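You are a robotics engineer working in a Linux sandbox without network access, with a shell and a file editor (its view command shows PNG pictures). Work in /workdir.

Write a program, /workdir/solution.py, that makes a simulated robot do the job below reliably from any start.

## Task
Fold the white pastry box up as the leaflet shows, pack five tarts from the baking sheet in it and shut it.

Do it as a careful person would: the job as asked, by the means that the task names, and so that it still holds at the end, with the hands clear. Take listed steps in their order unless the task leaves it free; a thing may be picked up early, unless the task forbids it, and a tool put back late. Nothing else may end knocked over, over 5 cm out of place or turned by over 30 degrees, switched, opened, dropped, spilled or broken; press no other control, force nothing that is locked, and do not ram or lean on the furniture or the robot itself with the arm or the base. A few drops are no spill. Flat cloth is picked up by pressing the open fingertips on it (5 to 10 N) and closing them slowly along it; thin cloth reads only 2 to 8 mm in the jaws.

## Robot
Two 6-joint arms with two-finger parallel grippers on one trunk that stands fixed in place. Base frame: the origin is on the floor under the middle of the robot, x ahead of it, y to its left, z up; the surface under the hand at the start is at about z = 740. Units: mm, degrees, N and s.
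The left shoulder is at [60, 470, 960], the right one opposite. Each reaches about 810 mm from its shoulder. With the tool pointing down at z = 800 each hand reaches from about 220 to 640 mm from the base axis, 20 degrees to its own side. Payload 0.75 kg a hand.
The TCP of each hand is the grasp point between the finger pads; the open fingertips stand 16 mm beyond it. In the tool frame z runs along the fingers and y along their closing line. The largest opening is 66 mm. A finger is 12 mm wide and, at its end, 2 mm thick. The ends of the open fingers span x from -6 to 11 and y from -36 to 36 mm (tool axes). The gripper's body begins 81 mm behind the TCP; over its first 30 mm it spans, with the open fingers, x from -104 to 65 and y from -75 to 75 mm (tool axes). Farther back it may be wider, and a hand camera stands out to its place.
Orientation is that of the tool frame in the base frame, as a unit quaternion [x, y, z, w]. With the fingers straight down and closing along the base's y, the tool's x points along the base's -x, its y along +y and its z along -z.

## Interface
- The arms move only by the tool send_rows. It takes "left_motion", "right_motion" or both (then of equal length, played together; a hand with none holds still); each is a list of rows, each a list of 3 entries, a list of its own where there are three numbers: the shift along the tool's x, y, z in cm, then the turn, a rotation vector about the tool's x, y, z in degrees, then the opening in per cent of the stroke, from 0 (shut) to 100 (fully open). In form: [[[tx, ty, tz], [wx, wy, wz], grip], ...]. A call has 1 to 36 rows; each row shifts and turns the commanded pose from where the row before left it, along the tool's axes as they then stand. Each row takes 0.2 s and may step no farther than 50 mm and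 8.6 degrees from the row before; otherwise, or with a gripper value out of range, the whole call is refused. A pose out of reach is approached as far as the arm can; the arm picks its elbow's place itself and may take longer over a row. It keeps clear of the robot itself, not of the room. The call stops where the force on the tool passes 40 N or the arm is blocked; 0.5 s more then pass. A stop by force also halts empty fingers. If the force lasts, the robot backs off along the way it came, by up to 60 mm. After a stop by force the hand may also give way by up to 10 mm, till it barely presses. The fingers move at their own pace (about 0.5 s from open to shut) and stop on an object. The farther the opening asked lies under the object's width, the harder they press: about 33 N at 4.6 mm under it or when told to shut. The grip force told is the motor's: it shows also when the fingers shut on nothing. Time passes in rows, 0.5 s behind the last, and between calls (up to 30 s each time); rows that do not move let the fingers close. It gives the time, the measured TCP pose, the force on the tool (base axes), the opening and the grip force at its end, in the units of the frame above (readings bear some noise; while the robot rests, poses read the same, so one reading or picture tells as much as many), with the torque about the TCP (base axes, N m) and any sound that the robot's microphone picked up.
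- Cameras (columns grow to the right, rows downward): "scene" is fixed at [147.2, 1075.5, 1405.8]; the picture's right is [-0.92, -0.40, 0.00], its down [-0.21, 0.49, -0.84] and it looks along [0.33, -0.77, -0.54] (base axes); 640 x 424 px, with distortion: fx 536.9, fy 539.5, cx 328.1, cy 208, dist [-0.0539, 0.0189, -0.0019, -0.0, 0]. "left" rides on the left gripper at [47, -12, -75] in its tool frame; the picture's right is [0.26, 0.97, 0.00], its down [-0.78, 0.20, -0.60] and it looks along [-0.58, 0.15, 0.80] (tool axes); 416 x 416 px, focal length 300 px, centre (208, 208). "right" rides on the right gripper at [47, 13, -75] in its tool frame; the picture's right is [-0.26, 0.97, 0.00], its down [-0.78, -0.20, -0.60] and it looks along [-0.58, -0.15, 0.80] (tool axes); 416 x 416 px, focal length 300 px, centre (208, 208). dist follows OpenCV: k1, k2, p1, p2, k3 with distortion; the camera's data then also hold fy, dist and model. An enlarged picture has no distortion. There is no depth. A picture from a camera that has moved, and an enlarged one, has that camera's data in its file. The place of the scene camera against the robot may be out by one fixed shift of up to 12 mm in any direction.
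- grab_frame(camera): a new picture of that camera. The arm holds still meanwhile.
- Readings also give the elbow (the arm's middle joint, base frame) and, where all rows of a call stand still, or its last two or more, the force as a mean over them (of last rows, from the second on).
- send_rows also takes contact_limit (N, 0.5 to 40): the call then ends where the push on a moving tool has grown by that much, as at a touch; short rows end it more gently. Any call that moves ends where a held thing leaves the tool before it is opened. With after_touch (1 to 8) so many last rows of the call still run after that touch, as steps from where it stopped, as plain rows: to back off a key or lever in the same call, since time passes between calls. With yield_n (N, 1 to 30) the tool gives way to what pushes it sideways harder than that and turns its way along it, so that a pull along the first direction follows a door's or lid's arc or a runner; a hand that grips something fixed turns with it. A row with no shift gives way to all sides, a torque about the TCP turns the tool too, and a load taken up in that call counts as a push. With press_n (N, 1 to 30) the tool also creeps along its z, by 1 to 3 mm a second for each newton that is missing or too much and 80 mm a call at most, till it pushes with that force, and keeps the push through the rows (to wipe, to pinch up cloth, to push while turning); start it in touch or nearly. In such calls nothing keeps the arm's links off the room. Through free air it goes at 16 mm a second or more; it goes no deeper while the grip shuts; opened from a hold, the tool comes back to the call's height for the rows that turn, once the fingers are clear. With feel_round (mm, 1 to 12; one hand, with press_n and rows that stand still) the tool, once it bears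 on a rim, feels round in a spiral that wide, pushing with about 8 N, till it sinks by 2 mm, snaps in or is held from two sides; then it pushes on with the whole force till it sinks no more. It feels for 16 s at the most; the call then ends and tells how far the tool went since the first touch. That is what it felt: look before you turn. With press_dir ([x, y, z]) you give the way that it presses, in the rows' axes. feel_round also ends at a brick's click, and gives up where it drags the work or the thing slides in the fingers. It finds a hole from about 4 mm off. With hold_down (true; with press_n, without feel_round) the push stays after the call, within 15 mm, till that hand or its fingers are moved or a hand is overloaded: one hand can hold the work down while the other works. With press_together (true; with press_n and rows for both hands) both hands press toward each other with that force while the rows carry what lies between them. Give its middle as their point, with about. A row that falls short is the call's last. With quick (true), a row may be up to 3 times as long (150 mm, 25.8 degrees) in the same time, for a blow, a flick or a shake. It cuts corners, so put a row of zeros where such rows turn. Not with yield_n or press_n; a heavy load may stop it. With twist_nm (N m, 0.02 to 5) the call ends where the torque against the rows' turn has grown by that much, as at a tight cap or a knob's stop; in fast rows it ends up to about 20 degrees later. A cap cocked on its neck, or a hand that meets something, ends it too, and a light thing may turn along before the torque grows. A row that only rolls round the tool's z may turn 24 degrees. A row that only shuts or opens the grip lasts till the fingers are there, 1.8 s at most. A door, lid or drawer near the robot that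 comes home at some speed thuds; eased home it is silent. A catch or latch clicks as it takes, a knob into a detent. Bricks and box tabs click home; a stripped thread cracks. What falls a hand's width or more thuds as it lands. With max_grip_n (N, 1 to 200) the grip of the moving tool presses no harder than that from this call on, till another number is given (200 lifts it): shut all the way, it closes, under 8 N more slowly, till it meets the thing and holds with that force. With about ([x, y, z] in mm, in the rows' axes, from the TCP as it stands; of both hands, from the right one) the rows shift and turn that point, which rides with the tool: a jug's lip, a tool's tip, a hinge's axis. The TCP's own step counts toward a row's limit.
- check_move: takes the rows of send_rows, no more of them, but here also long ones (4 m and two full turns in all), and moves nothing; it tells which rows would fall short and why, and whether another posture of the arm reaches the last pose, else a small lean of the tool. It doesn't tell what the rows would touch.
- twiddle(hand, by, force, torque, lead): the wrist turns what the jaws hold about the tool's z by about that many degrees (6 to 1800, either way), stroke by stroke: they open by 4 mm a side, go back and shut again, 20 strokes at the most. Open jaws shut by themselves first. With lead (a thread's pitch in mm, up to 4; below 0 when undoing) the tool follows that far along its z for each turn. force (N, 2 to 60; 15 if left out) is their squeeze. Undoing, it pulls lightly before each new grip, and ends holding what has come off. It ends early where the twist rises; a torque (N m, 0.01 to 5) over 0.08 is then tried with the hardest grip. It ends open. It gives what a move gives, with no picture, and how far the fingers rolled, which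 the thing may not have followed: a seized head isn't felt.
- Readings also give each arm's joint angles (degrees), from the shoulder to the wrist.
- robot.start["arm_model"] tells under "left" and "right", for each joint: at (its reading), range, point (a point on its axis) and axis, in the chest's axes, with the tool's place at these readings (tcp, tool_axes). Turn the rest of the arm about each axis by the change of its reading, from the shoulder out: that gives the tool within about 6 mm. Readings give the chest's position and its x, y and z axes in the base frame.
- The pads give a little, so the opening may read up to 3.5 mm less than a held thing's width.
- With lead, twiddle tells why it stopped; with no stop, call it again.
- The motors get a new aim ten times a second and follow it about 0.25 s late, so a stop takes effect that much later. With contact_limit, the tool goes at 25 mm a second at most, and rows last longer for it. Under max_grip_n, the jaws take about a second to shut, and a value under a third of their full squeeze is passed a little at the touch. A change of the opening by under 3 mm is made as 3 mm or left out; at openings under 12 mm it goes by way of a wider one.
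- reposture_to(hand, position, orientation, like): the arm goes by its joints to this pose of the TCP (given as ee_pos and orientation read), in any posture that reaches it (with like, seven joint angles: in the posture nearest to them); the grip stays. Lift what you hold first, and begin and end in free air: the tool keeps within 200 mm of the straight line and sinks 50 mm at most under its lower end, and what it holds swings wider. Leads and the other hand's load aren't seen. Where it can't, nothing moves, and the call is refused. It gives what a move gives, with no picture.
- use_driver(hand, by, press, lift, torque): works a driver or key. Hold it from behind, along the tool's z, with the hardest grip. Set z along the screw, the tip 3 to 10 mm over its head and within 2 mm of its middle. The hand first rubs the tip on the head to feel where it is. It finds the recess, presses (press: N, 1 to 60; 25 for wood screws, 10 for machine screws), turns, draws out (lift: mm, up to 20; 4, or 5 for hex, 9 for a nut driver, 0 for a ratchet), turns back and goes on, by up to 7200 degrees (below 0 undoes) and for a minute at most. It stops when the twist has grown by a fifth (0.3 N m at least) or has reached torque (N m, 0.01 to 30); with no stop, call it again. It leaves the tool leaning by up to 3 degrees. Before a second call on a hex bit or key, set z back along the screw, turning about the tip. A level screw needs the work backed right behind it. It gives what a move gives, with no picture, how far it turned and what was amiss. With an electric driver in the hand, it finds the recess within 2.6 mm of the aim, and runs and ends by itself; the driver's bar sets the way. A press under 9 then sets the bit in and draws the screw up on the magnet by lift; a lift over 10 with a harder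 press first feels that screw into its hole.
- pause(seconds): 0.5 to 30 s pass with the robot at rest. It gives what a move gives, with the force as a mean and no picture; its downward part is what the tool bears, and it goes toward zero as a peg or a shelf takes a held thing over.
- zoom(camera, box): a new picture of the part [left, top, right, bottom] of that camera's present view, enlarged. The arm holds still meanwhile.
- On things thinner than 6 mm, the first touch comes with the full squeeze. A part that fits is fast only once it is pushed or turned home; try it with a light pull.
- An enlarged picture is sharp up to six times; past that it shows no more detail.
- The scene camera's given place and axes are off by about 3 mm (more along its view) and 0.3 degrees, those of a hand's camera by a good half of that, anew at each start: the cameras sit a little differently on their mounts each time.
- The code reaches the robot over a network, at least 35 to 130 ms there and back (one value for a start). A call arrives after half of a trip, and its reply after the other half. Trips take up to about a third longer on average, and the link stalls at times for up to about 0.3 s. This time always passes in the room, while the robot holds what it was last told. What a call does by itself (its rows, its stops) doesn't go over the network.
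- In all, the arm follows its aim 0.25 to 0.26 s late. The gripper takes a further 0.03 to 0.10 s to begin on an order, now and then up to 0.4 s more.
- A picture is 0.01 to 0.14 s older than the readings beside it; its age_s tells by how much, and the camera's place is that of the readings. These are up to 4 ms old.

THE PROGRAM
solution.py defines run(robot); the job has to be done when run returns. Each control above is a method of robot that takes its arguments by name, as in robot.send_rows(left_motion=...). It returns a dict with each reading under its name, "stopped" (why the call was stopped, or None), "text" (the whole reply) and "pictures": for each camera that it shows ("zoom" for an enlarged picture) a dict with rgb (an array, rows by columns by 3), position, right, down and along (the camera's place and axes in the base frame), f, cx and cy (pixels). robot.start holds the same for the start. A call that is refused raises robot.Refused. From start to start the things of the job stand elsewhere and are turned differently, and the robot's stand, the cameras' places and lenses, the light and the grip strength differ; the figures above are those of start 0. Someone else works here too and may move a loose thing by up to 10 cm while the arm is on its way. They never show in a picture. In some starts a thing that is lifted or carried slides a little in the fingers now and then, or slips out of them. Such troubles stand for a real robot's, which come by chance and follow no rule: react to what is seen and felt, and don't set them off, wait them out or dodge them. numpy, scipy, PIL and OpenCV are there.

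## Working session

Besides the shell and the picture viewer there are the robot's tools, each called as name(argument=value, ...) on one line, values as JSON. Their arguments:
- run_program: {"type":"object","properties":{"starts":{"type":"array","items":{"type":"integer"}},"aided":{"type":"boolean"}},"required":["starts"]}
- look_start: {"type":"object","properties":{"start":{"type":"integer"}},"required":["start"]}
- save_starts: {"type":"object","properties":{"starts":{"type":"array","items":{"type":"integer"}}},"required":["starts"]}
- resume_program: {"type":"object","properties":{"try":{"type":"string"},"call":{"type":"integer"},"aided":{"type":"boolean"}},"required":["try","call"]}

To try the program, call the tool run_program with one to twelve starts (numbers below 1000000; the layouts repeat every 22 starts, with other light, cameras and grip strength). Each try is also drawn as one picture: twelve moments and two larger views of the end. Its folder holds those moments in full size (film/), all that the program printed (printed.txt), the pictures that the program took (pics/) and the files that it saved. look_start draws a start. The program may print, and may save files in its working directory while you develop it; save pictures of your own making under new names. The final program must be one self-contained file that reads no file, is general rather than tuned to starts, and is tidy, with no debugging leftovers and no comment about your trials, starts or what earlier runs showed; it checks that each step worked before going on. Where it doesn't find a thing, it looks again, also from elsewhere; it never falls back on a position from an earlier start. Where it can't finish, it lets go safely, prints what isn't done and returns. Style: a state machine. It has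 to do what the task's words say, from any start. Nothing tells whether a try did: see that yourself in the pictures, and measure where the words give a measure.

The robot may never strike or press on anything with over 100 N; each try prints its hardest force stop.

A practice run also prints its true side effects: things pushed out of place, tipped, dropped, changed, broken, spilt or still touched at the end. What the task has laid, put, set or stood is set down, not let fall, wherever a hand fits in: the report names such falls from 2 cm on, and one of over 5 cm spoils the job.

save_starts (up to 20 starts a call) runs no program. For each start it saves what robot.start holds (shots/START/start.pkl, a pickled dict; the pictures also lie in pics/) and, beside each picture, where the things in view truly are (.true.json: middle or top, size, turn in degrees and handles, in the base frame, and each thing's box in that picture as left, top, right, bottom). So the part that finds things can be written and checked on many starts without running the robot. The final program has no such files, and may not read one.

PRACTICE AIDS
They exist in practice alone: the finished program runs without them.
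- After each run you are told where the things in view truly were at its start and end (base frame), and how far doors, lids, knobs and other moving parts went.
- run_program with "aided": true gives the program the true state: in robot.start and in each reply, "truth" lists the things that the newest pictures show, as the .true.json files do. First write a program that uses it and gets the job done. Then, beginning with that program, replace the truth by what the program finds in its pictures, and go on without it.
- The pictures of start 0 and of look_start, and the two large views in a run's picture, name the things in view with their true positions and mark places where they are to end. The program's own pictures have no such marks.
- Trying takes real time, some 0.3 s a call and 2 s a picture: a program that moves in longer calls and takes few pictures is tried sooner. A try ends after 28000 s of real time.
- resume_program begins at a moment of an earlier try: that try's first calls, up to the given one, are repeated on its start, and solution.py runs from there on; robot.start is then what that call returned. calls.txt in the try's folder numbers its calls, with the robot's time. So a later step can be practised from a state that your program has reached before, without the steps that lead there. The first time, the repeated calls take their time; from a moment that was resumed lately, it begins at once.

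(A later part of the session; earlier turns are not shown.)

run_program(starts=[4,6,19,15,1,17,14,9,0,13,16,11], aided=true)

```text
start 4: the program ran to its end; ended at 1328 s after 652 calls; force stops 1, the hardest at 40 N; side effects: tart sheet was pushed out of place; picture: runs/064_start4/film.png
truly, at the start (base frame, mm): white pastry box middle [365.0, 339.0, 741.0], turned -87.0 degrees; tart middle [331.0, -10.0, 753.0], turned -164.0 degrees; white pastry box inside top [367.0, 339.0, 743.0], turned -87.0 degrees; tart middle [424.0, -140.0, 753.0], turned 36.0 degrees; tart middle [466.0, -61.0, 753.0], turned 76.0 degrees; tart middle [378.0, -75.0, 753.0], turned 116.0 degrees; tart middle [419.0, 4.0, 753.0], turned 156.0 degrees; baking sheet middle [410.0, -52.0, 744.0], turned 36.0 degrees; white pastry box right side middle [370.0, 218.0, 741.0], turned to 0.0 degrees (shut 90.0, open 0.0); white pastry box right front ear middle [271.0, 214.0, 741.0], turned to -0.0 degrees (shut 90.0, open 0.0); white pastry box right back ear middle [466.0, 222.0, 741.0], turned to 0.0 degrees (shut 90.0, open 0.0); white pastry box front wall middle [268.0, 335.0, 741.0], turned to -0.0 degrees (shut 90.0, open 0.0); white pastry box wall top middle [243.0, 334.0, 741.0], turned to -0.0 degrees (shut 90.0, open 0.0); white pastry box back wall middle [462.0, 344.0, 741.0], turned to -0.0 degrees (shut 90.0, open 0.0); white pastry box inner wall middle [217.0, 333.0, 741.0], turned to 0.0 degrees (shut 90.0, open 0.0); white pastry box right lid wing middle [561.0, 236.0, 741.0], turned to 0.0 degrees (shut 90.0, open 0.0)
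truly, at the end (base frame, mm): white pastry box middle [357.0, -264.0, 760.0], turned -22.0 degrees; tart middle [375.0, -358.0, 753.0], turned -105.0 degrees; white pastry box inside top [358.0, -263.0, 761.0], turned -22.0 degrees; tart middle [542.0, -343.0, 753.0], turned 90.0 degrees; tart middle [503.0, -263.0, 753.0], turned 130.0 degrees; white pastry box wall top middle [332.0, -321.0, 817.0], turned to 87.2 degrees (shut 90.0, open 0.0); white pastry box inner wall middle [333.0, -321.0, 795.0], turned to 91.9 degrees (shut 90.0, open 0.0); white pastry box front wall middle [330.0, -328.0, 795.0], turned to 89.3 degrees (shut 90.0, open 0.0); white pastry box left side middle [266.0, -224.0, 777.0], turned to 89.2 degrees (shut 90.0, open 0.0); white pastry box left back ear middle [316.0, -168.0, 766.0], turned to 87.8 degrees (shut 90.0, open 0.0); white pastry box right side middle [450.0, -297.0, 787.0], turned to 89.0 degrees (shut 90.0, open 0.0); white pastry box right back ear middle [455.0, -218.0, 773.0], turned to 77.3 degrees (shut 90.0, open 0.0); white pastry box back wall middle [393.0, -176.0, 747.0], turned to 11.9 degrees (shut 90.0, open 0.0); baking sheet middle [462.0, -301.0, 744.0], turned 90.0 degrees; white pastry box left lid wing middle [337.0, -52.0, 761.0], turned to 81.3 degrees (shut 90.0, open 0.0); white pastry box lid middle [427.0, -91.0, 749.0], turned to -0.6 degrees (shut 90.0, open 0.0)
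truly, parts that move: white pastry box right side turns from 90 (shut) to 0 (open) degrees: 0 at the start, 0 to 149.4 on the way, 89 at the end; white pastry box right front ear turns from 90 (shut) to 0 (open) degrees: -0 at the start, -39 to 153.7 on the way, 89.6 at the end; white pastry box right back ear turns from 90 (shut) to 0 (open) degrees: 0 at the start, -38.9 to 155.1 on the way, 77.3 at the end; white pastry box front wall turns from 90 (shut) to 0 (open) degrees: -0 at the start, -0 to 90.7 on the way, 89.3 at the end; white pastry box wall top turns from 90 (shut) to 0 (open) degrees: -0 at the start, -0 to 98.5 on the way, 87.2 at the end; white pastry box back wall turns from 90 (shut) to 0 (open) degrees: -0 at the start, -1.6 to 40.6 on the way, 11.9 at the end; white pastry box inner wall turns from 90 (shut) to 0 (open) degrees: 0 at the start, 0 to 109.8 on the way, 91.9 at the end; white pastry box right lid wing turns from 90 (shut) to 0 (open) degrees: 0 at the start, 0 to 19.1 on the way, 11.3 at the end

start 6: the program ran to its end; ended at 1021 s after 675 calls; force stops 0; side effects: tart sheet was pushed out of place; picture: runs/064_start6/film.png
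truly, at the start (base frame, mm): white pastry box middle [377.0, 318.0, 741.0], turned -90.0 degrees; tart middle [514.0, -13.0, 753.0], turned -53.0 degrees; white pastry box inside top [378.0, 318.0, 743.0], turned -90.0 degrees; tart middle [489.0, -99.0, 753.0], turned -13.0 degrees; tart middle [455.0, 41.0, 753.0], turned -133.0 degrees; tart middle [430.0, -45.0, 753.0], turned -93.0 degrees; tart middle [572.0, -68.0, 753.0], turned 27.0 degrees; baking sheet middle [487.0, -43.0, 744.0], turned -133.0 degrees; white pastry box right front ear middle [278.0, 197.0, 741.0], turned to -0.0 degrees (shut 90.0, open 0.0); white pastry box right side middle [377.0, 197.0, 741.0], turned to 0.0 degrees (shut 90.0, open 0.0); white pastry box right back ear middle [473.0, 197.0, 741.0], turned to 0.0 degrees (shut 90.0, open 0.0); white pastry box front wall middle [280.0, 318.0, 741.0], turned to -0.0 degrees (shut 90.0, open 0.0); white pastry box wall top middle [254.0, 318.0, 741.0], turned to -0.0 degrees (shut 90.0, open 0.0); white pastry box inner wall middle [229.0, 318.0, 741.0], turned to 0.0 degrees (shut 90.0, open 0.0); white pastry box back wall middle [474.0, 318.0, 741.0], turned to -0.0 degrees (shut 90.0, open 0.0); white pastry box right lid wing middle [568.0, 207.0, 741.0], turned to 0.0 degrees (shut 90.0, open 0.0)
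truly, at the end (base frame, mm): white pastry box middle [379.0, 203.0, 741.0], turned -1.0 degrees; white pastry box left back ear middle [306.0, 275.0, 764.0], turned to 89.4 degrees (shut 90.0, open 0.0); white pastry box left lid wing middle [284.0, 209.0, 772.0], turned to 90.1 degrees (shut 90.0, open 0.0); white pastry box lid middle [379.0, 210.0, 788.0], turned to 91.3 degrees (shut 90.0, open 0.0); white pastry box left side middle [280.0, 205.0, 764.0], turned to 90.0 degrees (shut 90.0, open 0.0); white pastry box back wall middle [380.0, 278.0, 764.0], turned to 87.0 degrees (shut 90.0, open 0.0); white pastry box wall top middle [377.0, 132.0, 787.0], turned to 88.8 degrees (shut 90.0, open 0.0); white pastry box lid flap middle [377.0, 140.0, 772.0], turned to 87.9 degrees (shut 90.0, open 0.0); white pastry box inner wall middle [377.0, 136.0, 765.0], turned to 90.3 degrees (shut 90.0, open 0.0); white pastry box front wall middle [377.0, 129.0, 764.0], turned to 89.3 degrees (shut 90.0, open 0.0); white pastry box right lid wing middle [473.0, 205.0, 772.0], turned to 89.7 degrees (shut 90.0, open 0.0); white pastry box right side middle [478.0, 201.0, 764.0], turned to 89.2 degrees (shut 90.0, open 0.0); baking sheet middle [467.0, -294.0, 744.0], turned -90.0 degrees
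truly, parts that move: white pastry box right front ear turns from 90 (shut) to 0 (open) degrees: -0 at the start, -39.3 to 151.7 on the way, 89.6 at the end; white pastry box right side turns from 90 (shut) to 0 (open) degrees: 0 at the start, 0 to 149.5 on the way, 89.2 at the end; white pastry box right back ear turns from 90 (shut) to 0 (open) degrees: 0 at the start, -39.3 to 154.1 on the way, 89.3 at the end; white pastry box front wall turns from 90 (shut) to 0 (open) degrees: -0 at the start, -0 to 90.7 on the way, 89.3 at the end; white pastry box wall top turns from 90 (shut) to 0 (open) degrees: -0 at the start, -0 to 98.5 on the way, 88.8 at the end; white pastry box inner wall turns from 90 (shut) to 0 (open) degrees: 0 at the start, 0 to 109.4 on the way, 90.3 at the end; white pastry box back wall turns from 90 (shut) to 0 (open) degrees: -0 at the start, -0.7 to 90.6 on the way, 87 at the end; white pastry box right lid wing turns from 90 (shut) to 0 (open) degrees: 0 at the start, 0 to 90.8 on the way, 89.7 at the end

start 19: the program ran to its end; ended at 988 s after 623 calls; force stops 0; side effects: none; picture: runs/064_start19/film.png
truly, at the start (base frame, mm): white pastry box middle [396.0, 314.0, 741.0], turned -95.0 degrees; tart middle [437.0, -59.0, 753.0], turned 85.0 degrees; white pastry box inside top [398.0, 314.0, 743.0], turned -95.0 degrees; tart middle [445.0, -139.0, 753.0], turned 5.0 degrees; tart middle [513.0, -12.0, 753.0], turned 125.0 degrees; tart middle [430.0, 20.0, 753.0], turned 165.0 degrees; tart middle [520.0, -92.0, 753.0], turned 45.0 degrees; white pastry box right side middle [385.0, 193.0, 741.0], turned to 0.0 degrees (shut 90.0, open 0.0); white pastry box right back ear middle [481.0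, 184.0, 741.0], turned to 0.0 degrees (shut 90.0, open 0.0); white pastry box back wall middle [493.0, 305.0, 741.0], turned to -0.0 degrees (shut 90.0, open 0.0); white pastry box right front ear middle [286.0, 202.0, 741.0], turned to -0.0 degrees (shut 90.0, open 0.0); white pastry box front wall middle [300.0, 323.0, 741.0], turned to -0.0 degrees (shut 90.0, open 0.0); white pastry box right lid wing middle [576.0, 185.0, 741.0], turned to 0.0 degrees (shut 90.0, open 0.0); white pastry box wall top middle [274.0, 325.0, 741.0], turned to -0.0 degrees (shut 90.0, open 0.0); white pastry box lid middle [584.0, 297.0, 741.0], turned to 0.0 degrees (shut 90.0, open 0.0); white pastry box inner wall middle [249.0, 328.0, 741.0], turned to 0.0 degrees (shut 90.0, open 0.0)
truly, at the end (base frame, mm): white pastry box middle [376.0, 176.0, 741.0], turned -1.0 degrees; tart middle [333.0, 150.0, 752.0], turned 86.0 degrees; white pastry box lid middle [377.0, 183.0, 787.0], turned to 92.6 degrees (shut 90.0, open 0.0); white pastry box left lid wing middle [282.0, 181.0, 770.0], turned to 90.6 degrees (shut 90.0, open 0.0); white pastry box back wall middle [377.0, 251.0, 764.0], turned to 87.1 degrees (shut 90.0, open 0.0); white pastry box left side middle [277.0, 177.0, 764.0], turned to 90.0 degrees (shut 90.0, open 0.0); white pastry box wall top middle [376.0, 105.0, 787.0], turned to 88.5 degrees (shut 90.0, open 0.0); white pastry box left front ear middle [305.0, 106.0, 764.0], turned to 89.6 degrees (shut 90.0, open 0.0); white pastry box lid flap middle [376.0, 113.0, 769.0], turned to 86.8 degrees (shut 90.0, open 0.0); white pastry box inner wall middle [376.0, 108.0, 765.0], turned to 90.6 degrees (shut 90.0, open 0.0); white pastry box front wall middle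 [376.0, 101.0, 764.0], turned to 89.3 degrees (shut 90.0, open 0.0); white pastry box right lid wing middle [471.0, 179.0, 770.0], turned to 90.5 degrees (shut 90.0, open 0.0); white pastry box right side middle [475.0, 174.0, 764.0], turned to 90.6 degrees (shut 90.0, open 0.0); baking sheet middle [479.0, -52.0, 744.0], turned 5.0 degrees
truly, parts that move: white pastry box right side turns from 90 (shut) to 0 (open) degrees: 0 at the start, 0 to 159 on the way, 90.6 at the end; white pastry box right back ear turns from 90 (shut) to 0 (open) degrees: 0 at the start, -72.6 to 149.8 on the way, 89.4 at the end; white pastry box back wall turns from 90 (shut) to 0 (open) degrees: -0 at the start, -0.8 to 90.6 on the way, 87.1 at the end; white pastry box right front ear turns from 90 (shut) to 0 (open) degrees: -0 at the start, -72.6 to 151.1 on the way, 89.6 at the end; white pastry box front wall turns from 90 (shut) to 0 (open) degrees: -0 at the start, -0.5 to 90.6 on the way, 89.3 at the end; white pastry box right lid wing turns from 90 (shut) to 0 (open) degrees: 0 at the start, 0 to 91.7 on the way, 90.5 at the end; white pastry box wall top turns from 90 (shut) to 0 (open) degrees: -0 at the start, -0 to 98.6 on the way, 88.5 at the end; white pastry box lid turns from 90 (shut) to 0 (open) degrees: 0 at the start, -0.1 to 92.6 on the way, 92.6 at the end

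start 15: the program ran to its end; ended at 976 s after 647 calls; force stops 1, the hardest at 40 N; side effects: none; picture: runs/064_start15/film.png
truly, at the start (base frame, mm): white pastry box middle [338.0, 277.0, 741.0], turned -87.0 degrees; tart middle [497.0, -5.0, 753.0], turned 136.0 degrees; white pastry box inside top [339.0, 277.0, 743.0], turned -87.0 degrees; tart middle [357.0, -37.0, 753.0], turned -104.0 degrees; tart middle [387.0, -121.0, 753.0], turned -64.0 degrees; tart middle [412.0, 21.0, 753.0], turned 176.0 degrees; tart middle [442.0, -63.0, 753.0], turned -144.0 degrees; baking sheet middle [413.0, -35.0, 744.0], turned 136.0 degrees; white pastry box right side middle [345.0, 156.0, 741.0], turned to 0.0 degrees (shut 90.0, open 0.0); white pastry box back wall middle [434.0, 283.0, 741.0], turned to -0.0 degrees (shut 90.0, open 0.0); white pastry box front wall middle [241.0, 272.0, 741.0], turned to -0.0 degrees (shut 90.0, open 0.0); white pastry box right back ear middle [441.0, 162.0, 741.0], turned to 0.0 degrees (shut 90.0, open 0.0); white pastry box right front ear middle [246.0, 150.0, 741.0], turned to -0.0 degrees (shut 90.0, open 0.0); white pastry box wall top middle [215.0, 270.0, 741.0], turned to -0.0 degrees (shut 90.0, open 0.0); white pastry box inner wall middle [190.0, 269.0, 741.0], turned to 0.0 degrees (shut 90.0, open 0.0); white pastry box left side middle [330.0, 399.0, 741.0], turned to 0.0 degrees (shut 90.0, open 0.0)
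truly, at the end (base frame, mm): white pastry box middle [387.0, 216.0, 741.0], turned -3.0 degrees; white pastry box left lid wing middle [293.0, 225.0, 770.0], turned to 89.8 degrees (shut 90.0, open 0.0); white pastry box left back ear middle [318.0, 291.0, 764.0], turned to 89.4 degrees (shut 90.0, open 0.0); white pastry box lid middle [388.0, 223.0, 787.0], turned to 92.1 degrees (shut 90.0, open 0.0); white pastry box left side middle [289.0, 221.0, 764.0], turned to 90.0 degrees (shut 90.0, open 0.0); white pastry box back wall middle [391.0, 291.0, 764.0], turned to 87.1 degrees (shut 90.0, open 0.0); white pastry box wall top middle [384.0, 145.0, 787.0], turned to 88.5 degrees (shut 90.0, open 0.0); white pastry box lid flap middle [384.0, 153.0, 770.0], turned to 87.2 degrees (shut 90.0, open 0.0); white pastry box inner wall middle [384.0, 149.0, 765.0], turned to 90.6 degrees (shut 90.0, open 0.0); white pastry box front wall middle [383.0, 141.0, 764.0], turned to 89.4 degrees (shut 90.0, open 0.0); white pastry box right lid wing middle [482.0, 215.0, 770.0], turned to 89.7 degrees (shut 90.0, open 0.0); white pastry box right side middle [486.0, 210.0, 764.0], turned to 91.6 degrees (shut 90.0, open 0.0); baking sheet middle [416.0, -38.0, 744.0], turned 135.0 degrees
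truly, parts that move: white pastry box right side turns from 90 (shut) to 0 (open) degrees: 0 at the start, 0 to 159.6 on the way, 91.6 at the end; white pastry box back wall turns from 90 (shut) to 0 (open) degrees: -0 at the start, -1.4 to 90.6 on the way, 87.1 at the end; white pastry box front wall turns from 90 (shut) to 0 (open) degrees: -0 at the start, -0 to 90.6 on the way, 89.4 at the end; white pastry box right back ear turns from 90 (shut) to 0 (open) degrees: 0 at the start, -74.4 to 150.9 on the way, 89.5 at the end; white pastry box right front ear turns from 90 (shut) to 0 (open) degrees: -0 at the start, -74.4 to 151.4 on the way, 89.6 at the end; white pastry box wall top turns from 90 (shut) to 0 (open) degrees: -0 at the start, -0 to 98.8 on the way, 88.5 at the end; white pastry box inner wall turns from 90 (shut) to 0 (open) degrees: 0 at the start, 0 to 109.7 on the way, 90.6 at the end; white pastry box left side turns from 90 (shut) to 0 (open) degrees: 0 at the start, 0 to 156.9 on the way, 90 at the end

start 1: the program ran to its end; ended at 924 s after 602 calls; force stops 0; side effects: none; picture: runs/064_start1/film.png
truly, at the start (base frame, mm): white pastry box middle [402.0, 285.0, 741.0], turned -93.0 degrees; tart middle [316.0, -176.0, 753.0], turned 3.0 degrees; white pastry box inside top [404.0, 285.0, 743.0], turned -93.0 degrees; tart middle [312.0, -96.0, 753.0], turned 83.0 degrees; tart middle [394.0, -132.0, 753.0], turned 43.0 degrees; tart middle [308.0, -16.0, 753.0], turned 163.0 degrees; tart middle [390.0, -52.0, 753.0], turned 123.0 degrees; baking sheet middle [352.0, -94.0, 744.0], turned 3.0 degrees; white pastry box right front ear middle [297.0, 169.0, 741.0], turned to -0.0 degrees (shut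 90.0, open 0.0); white pastry box right side middle [396.0, 164.0, 741.0], turned to 0.0 degrees (shut 90.0, open 0.0); white pastry box front wall middle [306.0, 290.0, 741.0], turned to -0.0 degrees (shut 90.0, open 0.0); white pastry box wall top middle [280.0, 291.0, 741.0], turned to -0.0 degrees (shut 90.0, open 0.0); white pastry box inner wall middle [254.0, 293.0, 741.0], turned to 0.0 degrees (shut 90.0, open 0.0); white pastry box right back ear middle [492.0, 159.0, 741.0], turned to 0.0 degrees (shut 90.0, open 0.0); white pastry box back wall middle [499.0, 281.0, 741.0], turned to -0.0 degrees (shut 90.0, open 0.0); white pastry box left front ear middle [309.0, 412.0, 741.0], turned to -0.0 degrees (shut 90.0, open 0.0)
truly, at the end (base frame, mm): white pastry box middle [374.0, 135.0, 741.0], turned 0.0 degrees; white pastry box left back ear middle [301.0, 206.0, 764.0], turned to 89.4 degrees (shut 90.0, open 0.0); white pastry box back wall middle [374.0, 210.0, 764.0], turned to 87.2 degrees (shut 90.0, open 0.0); white pastry box lid middle [374.0, 142.0, 786.0], turned to 93.0 degrees (shut 90.0, open 0.0); white pastry box left lid wing middle [280.0, 139.0, 769.0], turned to 90.3 degrees (shut 90.0, open 0.0); white pastry box left side middle [276.0, 135.0, 764.0], turned to 90.6 degrees (shut 90.0, open 0.0); white pastry box wall top middle [374.0, 64.0, 787.0], turned to 89.2 degrees (shut 90.0, open 0.0); baking sheet middle [352.0, -96.0, 744.0], turned 4.0 degrees; white pastry box lid flap middle [374.0, 72.0, 768.0], turned to 86.5 degrees (shut 90.0, open 0.0); white pastry box right lid wing middle [469.0, 140.0, 769.0], turned to 90.8 degrees (shut 90.0, open 0.0); white pastry box inner wall middle [374.0, 68.0, 765.0], turned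 to 89.9 degrees (shut 90.0, open 0.0); white pastry box right side middle [473.0, 135.0, 764.0], turned to 90.4 degrees (shut 90.0, open 0.0); white pastry box front wall middle [374.0, 61.0, 764.0], turned to 89.3 degrees (shut 90.0, open 0.0)
truly, parts that move: white pastry box right front ear turns from 90 (shut) to 0 (open) degrees: -0 at the start, -71.4 to 149.6 on the way, 89.6 at the end; white pastry box right side turns from 90 (shut) to 0 (open) degrees: 0 at the start, 0 to 158.7 on the way, 90.4 at the end; white pastry box front wall turns from 90 (shut) to 0 (open) degrees: -0 at the start, -0 to 90.6 on the way, 89.3 at the end; white pastry box wall top turns from 90 (shut) to 0 (open) degrees: -0 at the start, -0 to 98.8 on the way, 89.2 at the end; white pastry box inner wall turns from 90 (shut) to 0 (open) degrees: 0 at the start, 0 to 109.3 on the way, 89.9 at the end; white pastry box right back ear turns from 90 (shut) to 0 (open) degrees: 0 at the start, -71.4 to 148.2 on the way, 89.4 at the end; white pastry box back wall turns from 90 (shut) to 0 (open) degrees: -0 at the start, -1.3 to 90.6 on the way, 87.2 at the end; white pastry box left front ear turns from 90 (shut) to 0 (open) degrees: -0 at the start, -71.5 to 150.8 on the way, 89.6 at the end

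start 17: the program ran to its end; ended at 717 s after 401 calls; force stops 0; side effects: tart sheet was pushed out of place; picture: runs/064_start17/film.png
truly, at the start (base frame, mm): white pastry box middle [312.0, 84.0, 741.0], turned -87.0 degrees; tart middle [490.0, -304.0, 753.0], turned -9.0 degrees; white pastry box inside top [314.0, 84.0, 743.0], turned -87.0 degrees; tart middle [403.0, -281.0, 753.0], turned -49.0 degrees; tart middle [474.0, -225.0, 753.0], turned -89.0 degrees; tart middle [458.0, -147.0, 753.0], turned -169.0 degrees; tart middle [388.0, -202.0, 753.0], turned -129.0 degrees; white pastry box back wall middle [409.0, 88.0, 741.0], turned to -0.0 degrees (shut 90.0, open 0.0); white pastry box right side middle [318.0, -38.0, 741.0], turned to 0.0 degrees (shut 90.0, open 0.0); white pastry box right back ear middle [414.0, -33.0, 741.0], turned to 0.0 degrees (shut 90.0, open 0.0); white pastry box front wall middle [216.0, 79.0, 741.0], turned to -0.0 degrees (shut 90.0, open 0.0); white pastry box left side middle [306.0, 205.0, 741.0], turned to 0.0 degrees (shut 90.0, open 0.0); white pastry box left back ear middle [402.0, 210.0, 741.0], turned to 0.0 degrees (shut 90.0, open 0.0); white pastry box lid middle [500.0, 93.0, 741.0], turned to 0.0 degrees (shut 90.0, open 0.0); white pastry box right front ear middle [219.0, -43.0, 741.0], turned to -0.0 degrees (shut 90.0, open 0.0); white pastry box right lid wing middle [509.0, -18.0, 741.0], turned to 0.0 degrees (shut 90.0, open 0.0)
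truly, at the end (base frame, mm): white pastry box middle [522.0, -18.0, 742.0], turned -89.0 degrees; tart middle [548.0, -266.0, 753.0], turned 67.0 degrees; white pastry box inside top [523.0, -18.0, 743.0], turned -89.0 degrees; tart middle [504.0, -342.0, 753.0], turned 27.0 degrees; tart middle [468.0, -262.0, 753.0], turned -12.0 degrees; tart middle [388.0, -258.0, 753.0], turned -92.0 degrees; tart middle [424.0, -339.0, 753.0], turned -52.0 degrees; baking sheet middle [466.0, -300.0, 744.0], turned -93.0 degrees; white pastry box right front ear middle [451.0, -89.0, 764.0], turned to 87.7 degrees (shut 90.0, open 0.0); white pastry box left front ear middle [444.0, 58.0, 770.0], turned to 78.5 degrees (shut 90.0, open 0.0); white pastry box inner wall middle [394.0, -19.0, 778.0], turned to 28.9 degrees (shut 90.0, open 0.0); white pastry box right side middle [523.0, -117.0, 764.0], turned to 90.5 degrees (shut 90.0, open 0.0); white pastry box wall top middle [401.0, -19.0, 754.0], turned to 34.6 degrees (shut 90.0, open 0.0); white pastry box left side middle [520.0, 86.0, 764.0], turned to 76.8 degrees (shut 90.0, open 0.0); white pastry box front wall middle [425.0, -19.0, 746.0], turned to 12.6 degrees (shut 90.0, open 0.0); white pastry box right back ear middle [594.0, -90.0, 764.0], turned to 88.4 degrees (shut 90.0, open 0.0)
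truly, parts that move: white pastry box back wall turns from 90 (shut) to 0 (open) degrees: -0 at the start, -1 to 0.2 on the way, -0.2 at the end; white pastry box right side turns from 90 (shut) to 0 (open) degrees: 0 at the start, 0 to 158.3 on the way, 90.5 at the end; white pastry box right back ear turns from 90 (shut) to 0 (open) degrees: 0 at the start, -70.3 to 153.4 on the way, 88.4 at the end; white pastry box front wall turns from 90 (shut) to 0 (open) degrees: -0 at the start, -0.2 to 90.6 on the way, 12.6 at the end; white pastry box left side turns from 90 (shut) to 0 (open) degrees: 0 at the start, 0 to 156.8 on the way, 76.8 at the end; white pastry box left back ear turns from 90 (shut) to 0 (open) degrees: 0 at the start, -65.4 to 151.6 on the way, 87.1 at the end; white pastry box lid turns from 90 (shut) to 0 (open) degrees: 0 at the start, -0.1 to 0.2 on the way, -0 at the end; white pastry box right front ear turns from 90 (shut) to 0 (open) degrees: -0 at the start, -70.3 to 151.7 on the way, 87.7 at the end

start 14: the program ran to its end; ended at 1008 s after 667 calls; force stops 1, the hardest at 40 N; side effects: none; picture: runs/064_start14/film.png
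truly, at the start (base frame, mm): white pastry box middle [293.0, 112.0, 741.0], turned -72.0 degrees; tart middle [303.0, -139.0, 753.0], turned -168.0 degrees; white pastry box inside top [295.0, 112.0, 743.0], turned -72.0 degrees; tart middle [435.0, -199.0, 753.0], turned 72.0 degrees; tart middle [345.0, -207.0, 753.0], turned 112.0 degrees; tart middle [392.0, -131.0, 753.0], turned 152.0 degrees; tart middle [388.0, -275.0, 753.0], turned 32.0 degrees; white pastry box right side middle [330.0, -4.0, 741.0], turned to 0.0 degrees (shut 90.0, open 0.0); white pastry box right back ear middle [422.0, 26.0, 741.0], turned to 0.0 degrees (shut 90.0, open 0.0); white pastry box back wall middle [385.0, 142.0, 741.0], turned to -0.0 degrees (shut 90.0, open 0.0); white pastry box right front ear middle [236.0, -34.0, 741.0], turned to -0.0 degrees (shut 90.0, open 0.0); baking sheet middle [379.0, -186.0, 744.0], turned 32.0 degrees; white pastry box front wall middle [201.0, 82.0, 741.0], turned to -0.0 degrees (shut 90.0, open 0.0); white pastry box right lid wing middle [509.0, 64.0, 741.0], turned to 0.0 degrees (shut 90.0, open 0.0); white pastry box lid middle [472.0, 170.0, 741.0], turned to -0.0 degrees (shut 90.0, open 0.0); white pastry box left side middle [256.0, 228.0, 741.0], turned to 0.0 degrees (shut 90.0, open 0.0)
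truly, at the end (base frame, mm): white pastry box middle [376.0, 61.0, 741.0], turned -1.0 degrees; white pastry box left back ear middle [303.0, 132.0, 764.0], turned to 89.4 degrees (shut 90.0, open 0.0); baking sheet middle [383.0, -191.0, 744.0], turned 31.0 degrees; white pastry box back wall middle [377.0, 136.0, 764.0], turned to 87.1 degrees (shut 90.0, open 0.0); white pastry box lid middle [376.0, 68.0, 787.0], turned to 92.3 degrees (shut 90.0, open 0.0); white pastry box left lid wing middle [281.0, 66.0, 770.0], turned to 90.2 degrees (shut 90.0, open 0.0); white pastry box left side middle [277.0, 62.0, 764.0], turned to 89.9 degrees (shut 90.0, open 0.0); white pastry box wall top middle [375.0, -10.0, 787.0], turned to 87.6 degrees (shut 90.0, open 0.0); white pastry box left front ear middle [304.0, -9.0, 764.0], turned to 89.6 degrees (shut 90.0, open 0.0); white pastry box front wall middle [375.0, -14.0, 764.0], turned to 89.3 degrees (shut 90.0, open 0.0); white pastry box right lid wing middle [470.0, 64.0, 770.0], turned to 89.7 degrees (shut 90.0, open 0.0); white pastry box inner wall middle [375.0, -7.0, 765.0], turned to 91.4 degrees (shut 90.0, open 0.0); white pastry box lid flap middle [375.0, -2.0, 770.0], turned to 87.1 degrees (shut 90.0, open 0.0); white pastry box right side middle [474.0, 59.0, 764.0], turned to 90.6 degrees (shut 90.0, open 0.0); leaflet middle [630.0, 522.0, 873.0], turned -88.0 degrees
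truly, parts that move: white pastry box right side turns from 90 (shut) to 0 (open) degrees: 0 at the start, 0 to 158.5 on the way, 90.6 at the end; white pastry box right back ear turns from 90 (shut) to 0 (open) degrees: 0 at the start, -70.8 to 150.6 on the way, 89.4 at the end; white pastry box back wall turns from 90 (shut) to 0 (open) degrees: -0 at the start, -0.8 to 90.6 on the way, 87.1 at the end; white pastry box right front ear turns from 90 (shut) to 0 (open) degrees: -0 at the start, -70.8 to 151.4 on the way, 89.6 at the end; white pastry box front wall turns from 90 (shut) to 0 (open) degrees: -0 at the start, -0 to 90.6 on the way, 89.3 at the end; white pastry box right lid wing turns from 90 (shut) to 0 (open) degrees: 0 at the start, 0 to 90.8 on the way, 89.7 at the end; white pastry box lid turns from 90 (shut) to 0 (open) degrees: -0 at the start, -0.2 to 92.3 on the way, 92.3 at the end; white pastry box left side turns from 90 (shut) to 0 (open) degrees: 0 at the start, 0 to 155.2 on the way, 89.9 at the end

start 9: the program ran to its end; ended at 1208 s after 765 calls; force stops 1, the hardest at 40 N; side effects: none; picture: runs/064_start9/film.png
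truly, at the start (base frame, mm): white pastry box middle [252.0, 225.0, 741.0], turned -88.0 degrees; tart middle [415.0, -145.0, 753.0], turned 14.0 degrees; white pastry box inside top [253.0, 225.0, 743.0], turned -88.0 degrees; tart middle [338.0, -123.0, 753.0], turned -66.0 degrees; tart middle [321.0, -35.0, 753.0], turned -106.0 degrees; tart middle [475.0, -79.0, 753.0], turned 54.0 degrees; tart middle [398.0, -57.0, 753.0], turned -26.0 degrees; white pastry box back wall middle [348.0, 228.0, 741.0], turned to -0.0 degrees (shut 90.0, open 0.0); white pastry box right back ear middle [351.0, 106.0, 741.0], turned to 0.0 degrees (shut 90.0, open 0.0); white pastry box lid middle [440.0, 230.0, 741.0], turned to -0.0 degrees (shut 90.0, open 0.0); white pastry box right lid wing middle [446.0, 119.0, 741.0], turned to 0.0 degrees (shut 90.0, open 0.0); white pastry box right side middle [255.0, 103.0, 741.0], turned to 0.0 degrees (shut 90.0, open 0.0); white pastry box lid flap middle [527.0, 233.0, 741.0], turned to 0.0 degrees (shut 90.0, open 0.0); white pastry box left lid wing middle [439.0, 342.0, 741.0], turned to 0.0 degrees (shut 90.0, open 0.0); white pastry box left back ear middle [344.0, 349.0, 741.0], turned to 0.0 degrees (shut 90.0, open 0.0); white pastry box left side middle [248.0, 346.0, 741.0], turned to 0.0 degrees (shut 90.0, open 0.0)
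truly, at the end (base frame, mm): white pastry box middle [380.0, 120.0, 741.0], turned -1.0 degrees; white pastry box left back ear middle [309.0, 193.0, 764.0], turned to 89.4 degrees (shut 90.0, open 0.0); white pastry box back wall middle [382.0, 196.0, 764.0], turned to 87.2 degrees (shut 90.0, open 0.0); white pastry box lid middle [381.0, 128.0, 787.0], turned to 92.7 degrees (shut 90.0, open 0.0); white pastry box left lid wing middle [286.0, 127.0, 770.0], turned to 89.6 degrees (shut 90.0, open 0.0); white pastry box left side middle [281.0, 123.0, 764.0], turned to 89.8 degrees (shut 90.0, open 0.0); white pastry box wall top middle [379.0, 49.0, 787.0], turned to 87.5 degrees (shut 90.0, open 0.0); baking sheet middle [386.0, -98.0, 744.0], turned -108.0 degrees; white pastry box left front ear middle [308.0, 51.0, 764.0], turned to 89.6 degrees (shut 90.0, open 0.0); white pastry box lid flap middle [379.0, 58.0, 769.0], turned to 86.8 degrees (shut 90.0, open 0.0); white pastry box right lid wing middle [475.0, 122.0, 770.0], turned to 89.5 degrees (shut 90.0, open 0.0); white pastry box inner wall middle [379.0, 53.0, 765.0], turned to 91.6 degrees (shut 90.0, open 0.0); white pastry box right side middle [479.0, 118.0, 764.0], turned to 89.8 degrees (shut 90.0, open 0.0); white pastry box front wall middle [378.0, 46.0, 764.0], turned to 89.3 degrees (shut 90.0, open 0.0); leaflet middle [613.0, 550.0, 873.0], turned -101.0 degrees
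truly, parts that move: white pastry box back wall turns from 90 (shut) to 0 (open) degrees: -0 at the start, -0.7 to 90.6 on the way, 87.2 at the end; white pastry box right back ear turns from 90 (shut) to 0 (open) degrees: 0 at the start, -61.3 to 148.4 on the way, 89.4 at the end; white pastry box lid turns from 90 (shut) to 0 (open) degrees: -0 at the start, -0.1 to 92.7 on the way, 92.7 at the end; white pastry box right lid wing turns from 90 (shut) to 0 (open) degrees: 0 at the start, 0 to 90.6 on the way, 89.5 at the end; white pastry box right side turns from 90 (shut) to 0 (open) degrees: 0 at the start, 0 to 155.6 on the way, 89.8 at the end; white pastry box lid flap turns from 90 (shut) to 0 (open) degrees: 0 at the start, -0.5 to 109.1 on the way, 86.8 at the end; white pastry box left lid wing turns from 90 (shut) to 0 (open) degrees: 0 at the start, 0 to 91.3 on the way, 89.6 at the end; white pastry box left back ear turns from 90 (shut) to 0 (open) degrees: 0 at the start, -52.9 to 151.9 on the way, 89.4 at the end

start 0: the program ran to its end; ended at 540 s after 312 calls; force stops 1, the hardest at 40 N; side effects: tart sheet was pushed out of place; picture: runs/064_start0/film.png
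truly, at the start (base frame, mm): white pastry box middle [317.0, 130.0, 741.0], turned -100.0 degrees; tart middle [375.0, -88.0, 753.0], turned -27.0 degrees; white pastry box inside top [319.0, 130.0, 743.0], turned -100.0 degrees; tart middle [314.0, -153.0, 753.0], turned -67.0 degrees; tart middle [299.0, -65.0, 753.0], turned -107.0 degrees; tart middle [452.0, -112.0, 753.0], turned 53.0 degrees; tart middle [390.0, -177.0, 753.0], turned 13.0 degrees; white pastry box back wall middle [413.0, 113.0, 741.0], turned to -0.0 degrees (shut 90.0, open 0.0); white pastry box right side middle [296.0, 10.0, 741.0], turned to 0.0 degrees (shut 90.0, open 0.0); white pastry box right back ear middle [391.0, -6.0, 741.0], turned to 0.0 degrees (shut 90.0, open 0.0); white pastry box front wall middle [222.0, 147.0, 741.0], turned to -0.0 degrees (shut 90.0, open 0.0); white pastry box wall top middle [197.0, 151.0, 741.0], turned to -0.0 degrees (shut 90.0, open 0.0); white pastry box right front ear middle [198.0, 28.0, 741.0], turned to -0.0 degrees (shut 90.0, open 0.0); white pastry box left side middle [339.0, 250.0, 741.0], turned to 0.0 degrees (shut 90.0, open 0.0); white pastry box lid middle [503.0, 97.0, 741.0], turned to -0.0 degrees (shut 90.0, open 0.0); white pastry box left back ear middle [433.0, 233.0, 741.0], turned to 0.0 degrees (shut 90.0, open 0.0)
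truly, at the end (base frame, mm): white pastry box middle [434.0, 103.0, 741.0], turned -88.0 degrees; tart middle [465.0, -252.0, 753.0], turned -8.0 degrees; white pastry box inside top [436.0, 103.0, 743.0], turned -88.0 degrees; tart middle [427.0, -333.0, 753.0], turned -49.0 degrees; tart middle [385.0, -254.0, 753.0], turned -89.0 degrees; tart middle [545.0, -250.0, 753.0], turned 71.0 degrees; tart middle [507.0, -331.0, 753.0], turned 31.0 degrees; white pastry box left front ear middle [360.0, 170.0, 764.0], turned to 88.4 degrees (shut 90.0, open 0.0); white pastry box left side middle [430.0, 202.0, 764.0], turned to 89.9 degrees (shut 90.0, open 0.0); white pastry box inner wall middle [354.0, 99.0, 793.0], turned to 46.5 degrees (shut 90.0, open 0.0); white pastry box wall top middle [334.0, 99.0, 780.0], turned to 55.3 degrees (shut 90.0, open 0.0); white pastry box front wall middle [346.0, 99.0, 759.0], turned to 51.8 degrees (shut 90.0, open 0.0); baking sheet middle [465.0, -292.0, 744.0], turned -89.0 degrees; white pastry box left back ear middle [503.0, 179.0, 764.0], turned to 87.5 degrees (shut 90.0, open 0.0); white pastry box back wall middle [531.0, 107.0, 742.0], turned to 0.4 degrees (shut 90.0, open 0.0); white pastry box right side middle [439.0, 3.0, 764.0], turned to 88.5 degrees (shut 90.0, open 0.0)
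truly, parts that move: white pastry box back wall turns from 90 (shut) to 0 (open) degrees: -0 at the start, -0.7 to 2.6 on the way, 0.4 at the end; white pastry box right side turns from 90 (shut) to 0 (open) degrees: 0 at the start, 0 to 150.5 on the way, 88.5 at the end; white pastry box right back ear turns from 90 (shut) to 0 (open) degrees: 0 at the start, -43.5 to 155.6 on the way, 90.5 at the end; white pastry box front wall turns from 90 (shut) to 0 (open) degrees: -0 at the start, -0 to 90.6 on the way, 51.8 at the end; white pastry box wall top turns from 90 (shut) to 0 (open) degrees: -0 at the start, -0 to 98.5 on the way, 55.3 at the end; white pastry box right front ear turns from 90 (shut) to 0 (open) degrees: -0 at the start, -43.5 to 152.5 on the way, 87.6 at the end; white pastry box left side turns from 90 (shut) to 0 (open) degrees: 0 at the start, 0 to 153.1 on the way, 89.9 at the end; white pastry box lid turns from 90 (shut) to 0 (open) degrees: -0 at the start, -0.1 to 0.1 on the way, -0.1 at the end

start 13: the program ran to its end; ended at 1382 s after 694 calls; force stops 1, the hardest at 40 N; side effects: gizzada broken; tart sheet was pushed out of place; picture: runs/064_start13/film.png
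truly, at the start (base frame, mm): white pastry box middle [332.0, 233.0, 741.0], turned -122.0 degrees; tart middle [483.0, -57.0, 753.0], turned -141.0 degrees; white pastry box inside top [334.0, 233.0, 743.0], turned -122.0 degrees; tart middle [584.0, -182.0, 753.0], turned 19.0 degrees; tart middle [496.0, -201.0, 753.0], turned -21.0 degrees; tart middle [533.0, -120.0, 753.0], turned -61.0 degrees; tart middle [446.0, -139.0, 753.0], turned -101.0 degrees; white pastry box back wall middle [414.0, 182.0, 741.0], turned to -0.0 degrees (shut 90.0, open 0.0); white pastry box right back ear middle [349.0, 79.0, 741.0], turned to 0.0 degrees (shut 90.0, open 0.0); white pastry box lid middle [492.0, 133.0, 741.0], turned to 0.0 degrees (shut 90.0, open 0.0); white pastry box right side middle [267.0, 130.0, 741.0], turned to 0.0 degrees (shut 90.0, open 0.0); white pastry box left back ear middle [478.0, 285.0, 741.0], turned to 0.0 degrees (shut 90.0, open 0.0); white pastry box left side middle [397.0, 336.0, 741.0], turned to 0.0 degrees (shut 90.0, open 0.0); white pastry box right lid wing middle [435.0, 37.0, 741.0], turned to 0.0 degrees (shut 90.0, open 0.0); white pastry box front wall middle [250.0, 285.0, 741.0], turned to -0.0 degrees (shut 90.0, open 0.0); white pastry box left lid wing middle [553.0, 226.0, 741.0], turned to 0.0 degrees (shut 90.0, open 0.0)
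truly, at the end (base frame, mm): white pastry box middle [443.0, -328.0, 763.0], turned -15.0 degrees; white pastry box inside top [443.0, -327.0, 765.0], turned -15.0 degrees; tart middle [568.0, -306.0, 753.0], turned 138.0 degrees; white pastry box left side middle [347.0, -303.0, 786.0], turned to 89.9 degrees (shut 90.0, open 0.0); white pastry box left back ear middle [390.0, -240.0, 786.0], turned to 87.9 degrees (shut 90.0, open 0.0); white pastry box wall top middle [425.0, -397.0, 809.0], turned to 88.6 degrees (shut 90.0, open 0.0); white pastry box left lid wing middle [399.0, -122.0, 795.0], turned to 90.5 degrees (shut 90.0, open 0.0); white pastry box inner wall middle [426.0, -393.0, 787.0], turned to 90.5 degrees (shut 90.0, open 0.0); white pastry box front wall middle [424.0, -400.0, 786.0], turned to 89.3 degrees (shut 90.0, open 0.0); white pastry box back wall middle [467.0, -235.0, 766.0], turned to 7.3 degrees (shut 90.0, open 0.0); baking sheet middle [472.0, -300.0, 744.0], turned -92.0 degrees; white pastry box right back ear middle [534.0, -273.0, 786.0], turned to 76.6 degrees (shut 90.0, open 0.0); white pastry box lid middle [490.0, -147.0, 778.0], turned to -0.1 degrees (shut 90.0, open 0.0); white pastry box right side middle [539.0, -353.0, 786.0], turned to 89.1 degrees (shut 90.0, open 0.0); white pastry box lid flap middle [512.0, -64.0, 789.0], turned to 1.4 degrees (shut 90.0, open 0.0); white pastry box right lid wing middle [599.0, -173.0, 779.0], turned to 1.9 degrees (shut 90.0, open 0.0)
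truly, parts that move: white pastry box back wall turns from 90 (shut) to 0 (open) degrees: -0 at the start, -1.8 to 32.4 on the way, 7.3 at the end; white pastry box right back ear turns from 90 (shut) to 0 (open) degrees: 0 at the start, -51.8 to 155.6 on the way, 76.6 at the end; white pastry box lid turns from 90 (shut) to 0 (open) degrees: 0 at the start, -3.3 to 12.9 on the way, -0.1 at the end; white pastry box right side turns from 90 (shut) to 0 (open) degrees: 0 at the start, 0 to 152.8 on the way, 89.1 at the end; white pastry box left back ear turns from 90 (shut) to 0 (open) degrees: 0 at the start, -59.5 to 152 on the way, 87.9 at the end; white pastry box left side turns from 90 (shut) to 0 (open) degrees: 0 at the start, 0 to 155 on the way, 89.9 at the end; white pastry box right lid wing turns from 90 (shut) to 0 (open) degrees: 0 at the start, 0 to 8.4 on the way, 1.9 at the end; white pastry box front wall turns from 90 (shut) to 0 (open) degrees: -0 at the start, -0 to 90.6 on the way, 89.3 at the end

start 16: the program ran to its end; ended at 1177 s after 611 calls; force stops 0; side effects: tart sheet was pushed out of place; picture: runs/064_start16/film.png
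truly, at the start (base frame, mm): white pastry box middle [348.0, 258.0, 741.0], turned -104.0 degrees; tart middle [525.0, -43.0, 753.0], turned 125.0 degrees; white pastry box inside top [350.0, 257.0, 743.0], turned -104.0 degrees; tart middle [394.0, -135.0, 753.0], turned -75.0 degrees; tart middle [446.0, -1.0, 753.0], turned 165.0 degrees; tart middle [381.0, -47.0, 753.0], turned -115.0 degrees; tart middle [460.0, -89.0, 753.0], turned -155.0 degrees; white pastry box right side middle [319.0, 140.0, 741.0], turned to 0.0 degrees (shut 90.0, open 0.0); white pastry box back wall middle [442.0, 234.0, 741.0], turned to -0.0 degrees (shut 90.0, open 0.0); white pastry box right back ear middle [412.0, 117.0, 741.0], turned to 0.0 degrees (shut 90.0, open 0.0); white pastry box front wall middle [254.0, 281.0, 741.0], turned to -0.0 degrees (shut 90.0, open 0.0); white pastry box right front ear middle [222.0, 164.0, 741.0], turned to -0.0 degrees (shut 90.0, open 0.0); white pastry box lid middle [531.0, 212.0, 741.0], turned to 0.0 degrees (shut 90.0, open 0.0); white pastry box right lid wing middle [507.0, 103.0, 741.0], turned to 0.0 degrees (shut 90.0, open 0.0); white pastry box wall top middle [229.0, 287.0, 741.0], turned to -0.0 degrees (shut 90.0, open 0.0); white pastry box left side middle [378.0, 376.0, 741.0], turned to 0.0 degrees (shut 90.0, open 0.0)
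truly, at the end (base frame, mm): white pastry box middle [374.0, -96.0, 741.0], turned 1.0 degrees; tart middle [545.0, -326.0, 753.0], turned 93.0 degrees; white pastry box inside top [374.0, -94.0, 743.0], turned 1.0 degrees; tart middle [385.0, -333.0, 753.0], turned -107.0 degrees; tart middle [501.0, -248.0, 753.0], turned 133.0 degrees; tart middle [421.0, -251.0, 753.0], turned -147.0 degrees; tart middle [465.0, -329.0, 753.0], turned 173.0 degrees; white pastry box lid flap middle [370.0, 99.0, 895.0], turned to 46.9 degrees (shut 90.0, open 0.0); white pastry box wall top middle [376.0, -167.0, 787.0], turned to 87.2 degrees (shut 90.0, open 0.0); white pastry box front wall middle [376.0, -170.0, 764.0], turned to 89.3 degrees (shut 90.0, open 0.0); white pastry box inner wall middle [375.0, -163.0, 765.0], turned to 91.8 degrees (shut 90.0, open 0.0); white pastry box left lid wing middle [277.0, 43.0, 838.0], turned to 90.8 degrees (shut 90.0, open 0.0); white pastry box left side middle [276.0, -98.0, 764.0], turned to 91.5 degrees (shut 90.0, open 0.0); white pastry box lid middle [371.0, 56.0, 825.0], turned to 6.8 degrees (shut 90.0, open 0.0); baking sheet middle [467.0, -289.0, 744.0], turned 93.0 degrees; white pastry box right lid wing middle [466.0, 47.0, 838.0], turned to 90.5 degrees (shut 90.0, open 0.0)
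truly, parts that move: white pastry box right side turns from 90 (shut) to 0 (open) degrees: 0 at the start, 0 to 155.8 on the way, 89.9 at the end; white pastry box back wall turns from 90 (shut) to 0 (open) degrees: -0 at the start, -0.7 to 90.6 on the way, 43.2 at the end; white pastry box right back ear turns from 90 (shut) to 0 (open) degrees: 0 at the start, -62.1 to 150.2 on the way, 87.9 at the end; white pastry box front wall turns from 90 (shut) to 0 (open) degrees: -0 at the start, -0.1 to 90.6 on the way, 89.3 at the end; white pastry box right front ear turns from 90 (shut) to 0 (open) degrees: -0 at the start, -62.1 to 150.6 on the way, 89.6 at the end; white pastry box lid turns from 90 (shut) to 0 (open) degrees: 0 at the start, -0.1 to 19.2 on the way, 6.8 at the end; white pastry box right lid wing turns from 90 (shut) to 0 (open) degrees: 0 at the start, 0 to 90.9 on the way, 90.5 at the end; white pastry box wall top turns from 90 (shut) to 0 (open) degrees: -0 at the start, -0 to 98.7 on the way, 87.2 at the end

start 11: the program ran to its end; ended at 933 s after 618 calls; force stops 0; side effects: none; picture: runs/064_start11/film.png
truly, at the start (base frame, mm): white pastry box middle [347.0, 117.0, 741.0], turned -72.0 degrees; tart middle [454.0, -216.0, 753.0], turned 5.0 degrees; white pastry box inside top [349.0, 118.0, 743.0], turned -72.0 degrees; tart middle [381.0, -183.0, 753.0], turned -75.0 degrees; tart middle [523.0, -160.0, 753.0], turned 45.0 degrees; tart middle [451.0, -126.0, 753.0], turned -35.0 degrees; tart middle [378.0, -93.0, 753.0], turned -115.0 degrees; baking sheet middle [434.0, -163.0, 744.0], turned -115.0 degrees; white pastry box front wall middle [255.0, 87.0, 741.0], turned to -0.0 degrees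 (shut 90.0, open 0.0); white pastry box wall top middle [231.0, 79.0, 741.0], turned to -0.0 degrees (shut 90.0, open 0.0); white pastry box inner wall middle [207.0, 71.0, 741.0], turned to 0.0 degrees (shut 90.0, open 0.0); white pastry box right front ear middle [291.0, -29.0, 741.0], turned to -0.0 degrees (shut 90.0, open 0.0); white pastry box right side middle [385.0, 2.0, 741.0], turned to 0.0 degrees (shut 90.0, open 0.0); white pastry box left front ear middle [215.0, 201.0, 741.0], turned to -0.0 degrees (shut 90.0, open 0.0); white pastry box left side middle [309.0, 233.0, 741.0], turned to 0.0 degrees (shut 90.0, open 0.0); white pastry box back wall middle [439.0, 147.0, 741.0], turned to -0.0 degrees (shut 90.0, open 0.0)
truly, at the end (base frame, mm): white pastry box left back ear middle [313.0, 139.0, 764.0], turned to 89.3 degrees (shut 90.0, open 0.0); white pastry box back wall middle [386.0, 141.0, 764.0], turned to 87.0 degrees (shut 90.0, open 0.0); white pastry box lid middle [384.0, 73.0, 789.0], turned to 90.5 degrees (shut 90.0, open 0.0); white pastry box left lid wing middle [290.0, 72.0, 773.0], turned to 90.3 degrees (shut 90.0, open 0.0); baking sheet middle [437.0, -166.0, 744.0], turned -116.0 degrees; white pastry box left side middle [285.0, 68.0, 764.0], turned to 89.8 degrees (shut 90.0, open 0.0); white pastry box right lid wing middle [479.0, 67.0, 773.0], turned to 89.1 degrees (shut 90.0, open 0.0); white pastry box wall top middle [382.0, -6.0, 787.0], turned to 87.6 degrees (shut 90.0, open 0.0); white pastry box lid flap middle [382.0, 3.0, 774.0], turned to 88.4 degrees (shut 90.0, open 0.0); white pastry box right side middle [483.0, 63.0, 764.0], turned to 89.5 degrees (shut 90.0, open 0.0); white pastry box front wall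 middle [382.0, -9.0, 764.0], turned to 89.3 degrees (shut 90.0, open 0.0); white pastry box inner wall middle [382.0, -2.0, 765.0], turned to 91.4 degrees (shut 90.0, open 0.0); leaflet middle [517.0, 597.0, 873.0], turned -93.0 degrees
truly, parts that move: white pastry box front wall turns from 90 (shut) to 0 (open) degrees: -0 at the start, -0 to 90.6 on the way, 89.3 at the end; white pastry box wall top turns from 90 (shut) to 0 (open) degrees: -0 at the start, -0 to 98.4 on the way, 87.6 at the end; white pastry box inner wall turns from 90 (shut) to 0 (open) degrees: 0 at the start, -0.1 to 109.2 on the way, 91.4 at the end; white pastry box right front ear turns from 90 (shut) to 0 (open) degrees: -0 at the start, -52.8 to 151 on the way, 89.6 at the end; white pastry box right side turns from 90 (shut) to 0 (open) degrees: 0 at the start, 0 to 153.1 on the way, 89.5 at the end; white pastry box left front ear turns from 90 (shut) to 0 (open) degrees: -0 at the start, -52 to 149.6 on the way, 89.6 at the end; white pastry box left side turns from 90 (shut) to 0 (open) degrees: 0 at the start, 0 to 152.8 on the way, 89.8 at the end; white pastry box back wall turns from 90 (shut) to 0 (open) degrees: -0 at the start, -0.9 to 90.6 on the way, 87 at the end
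```

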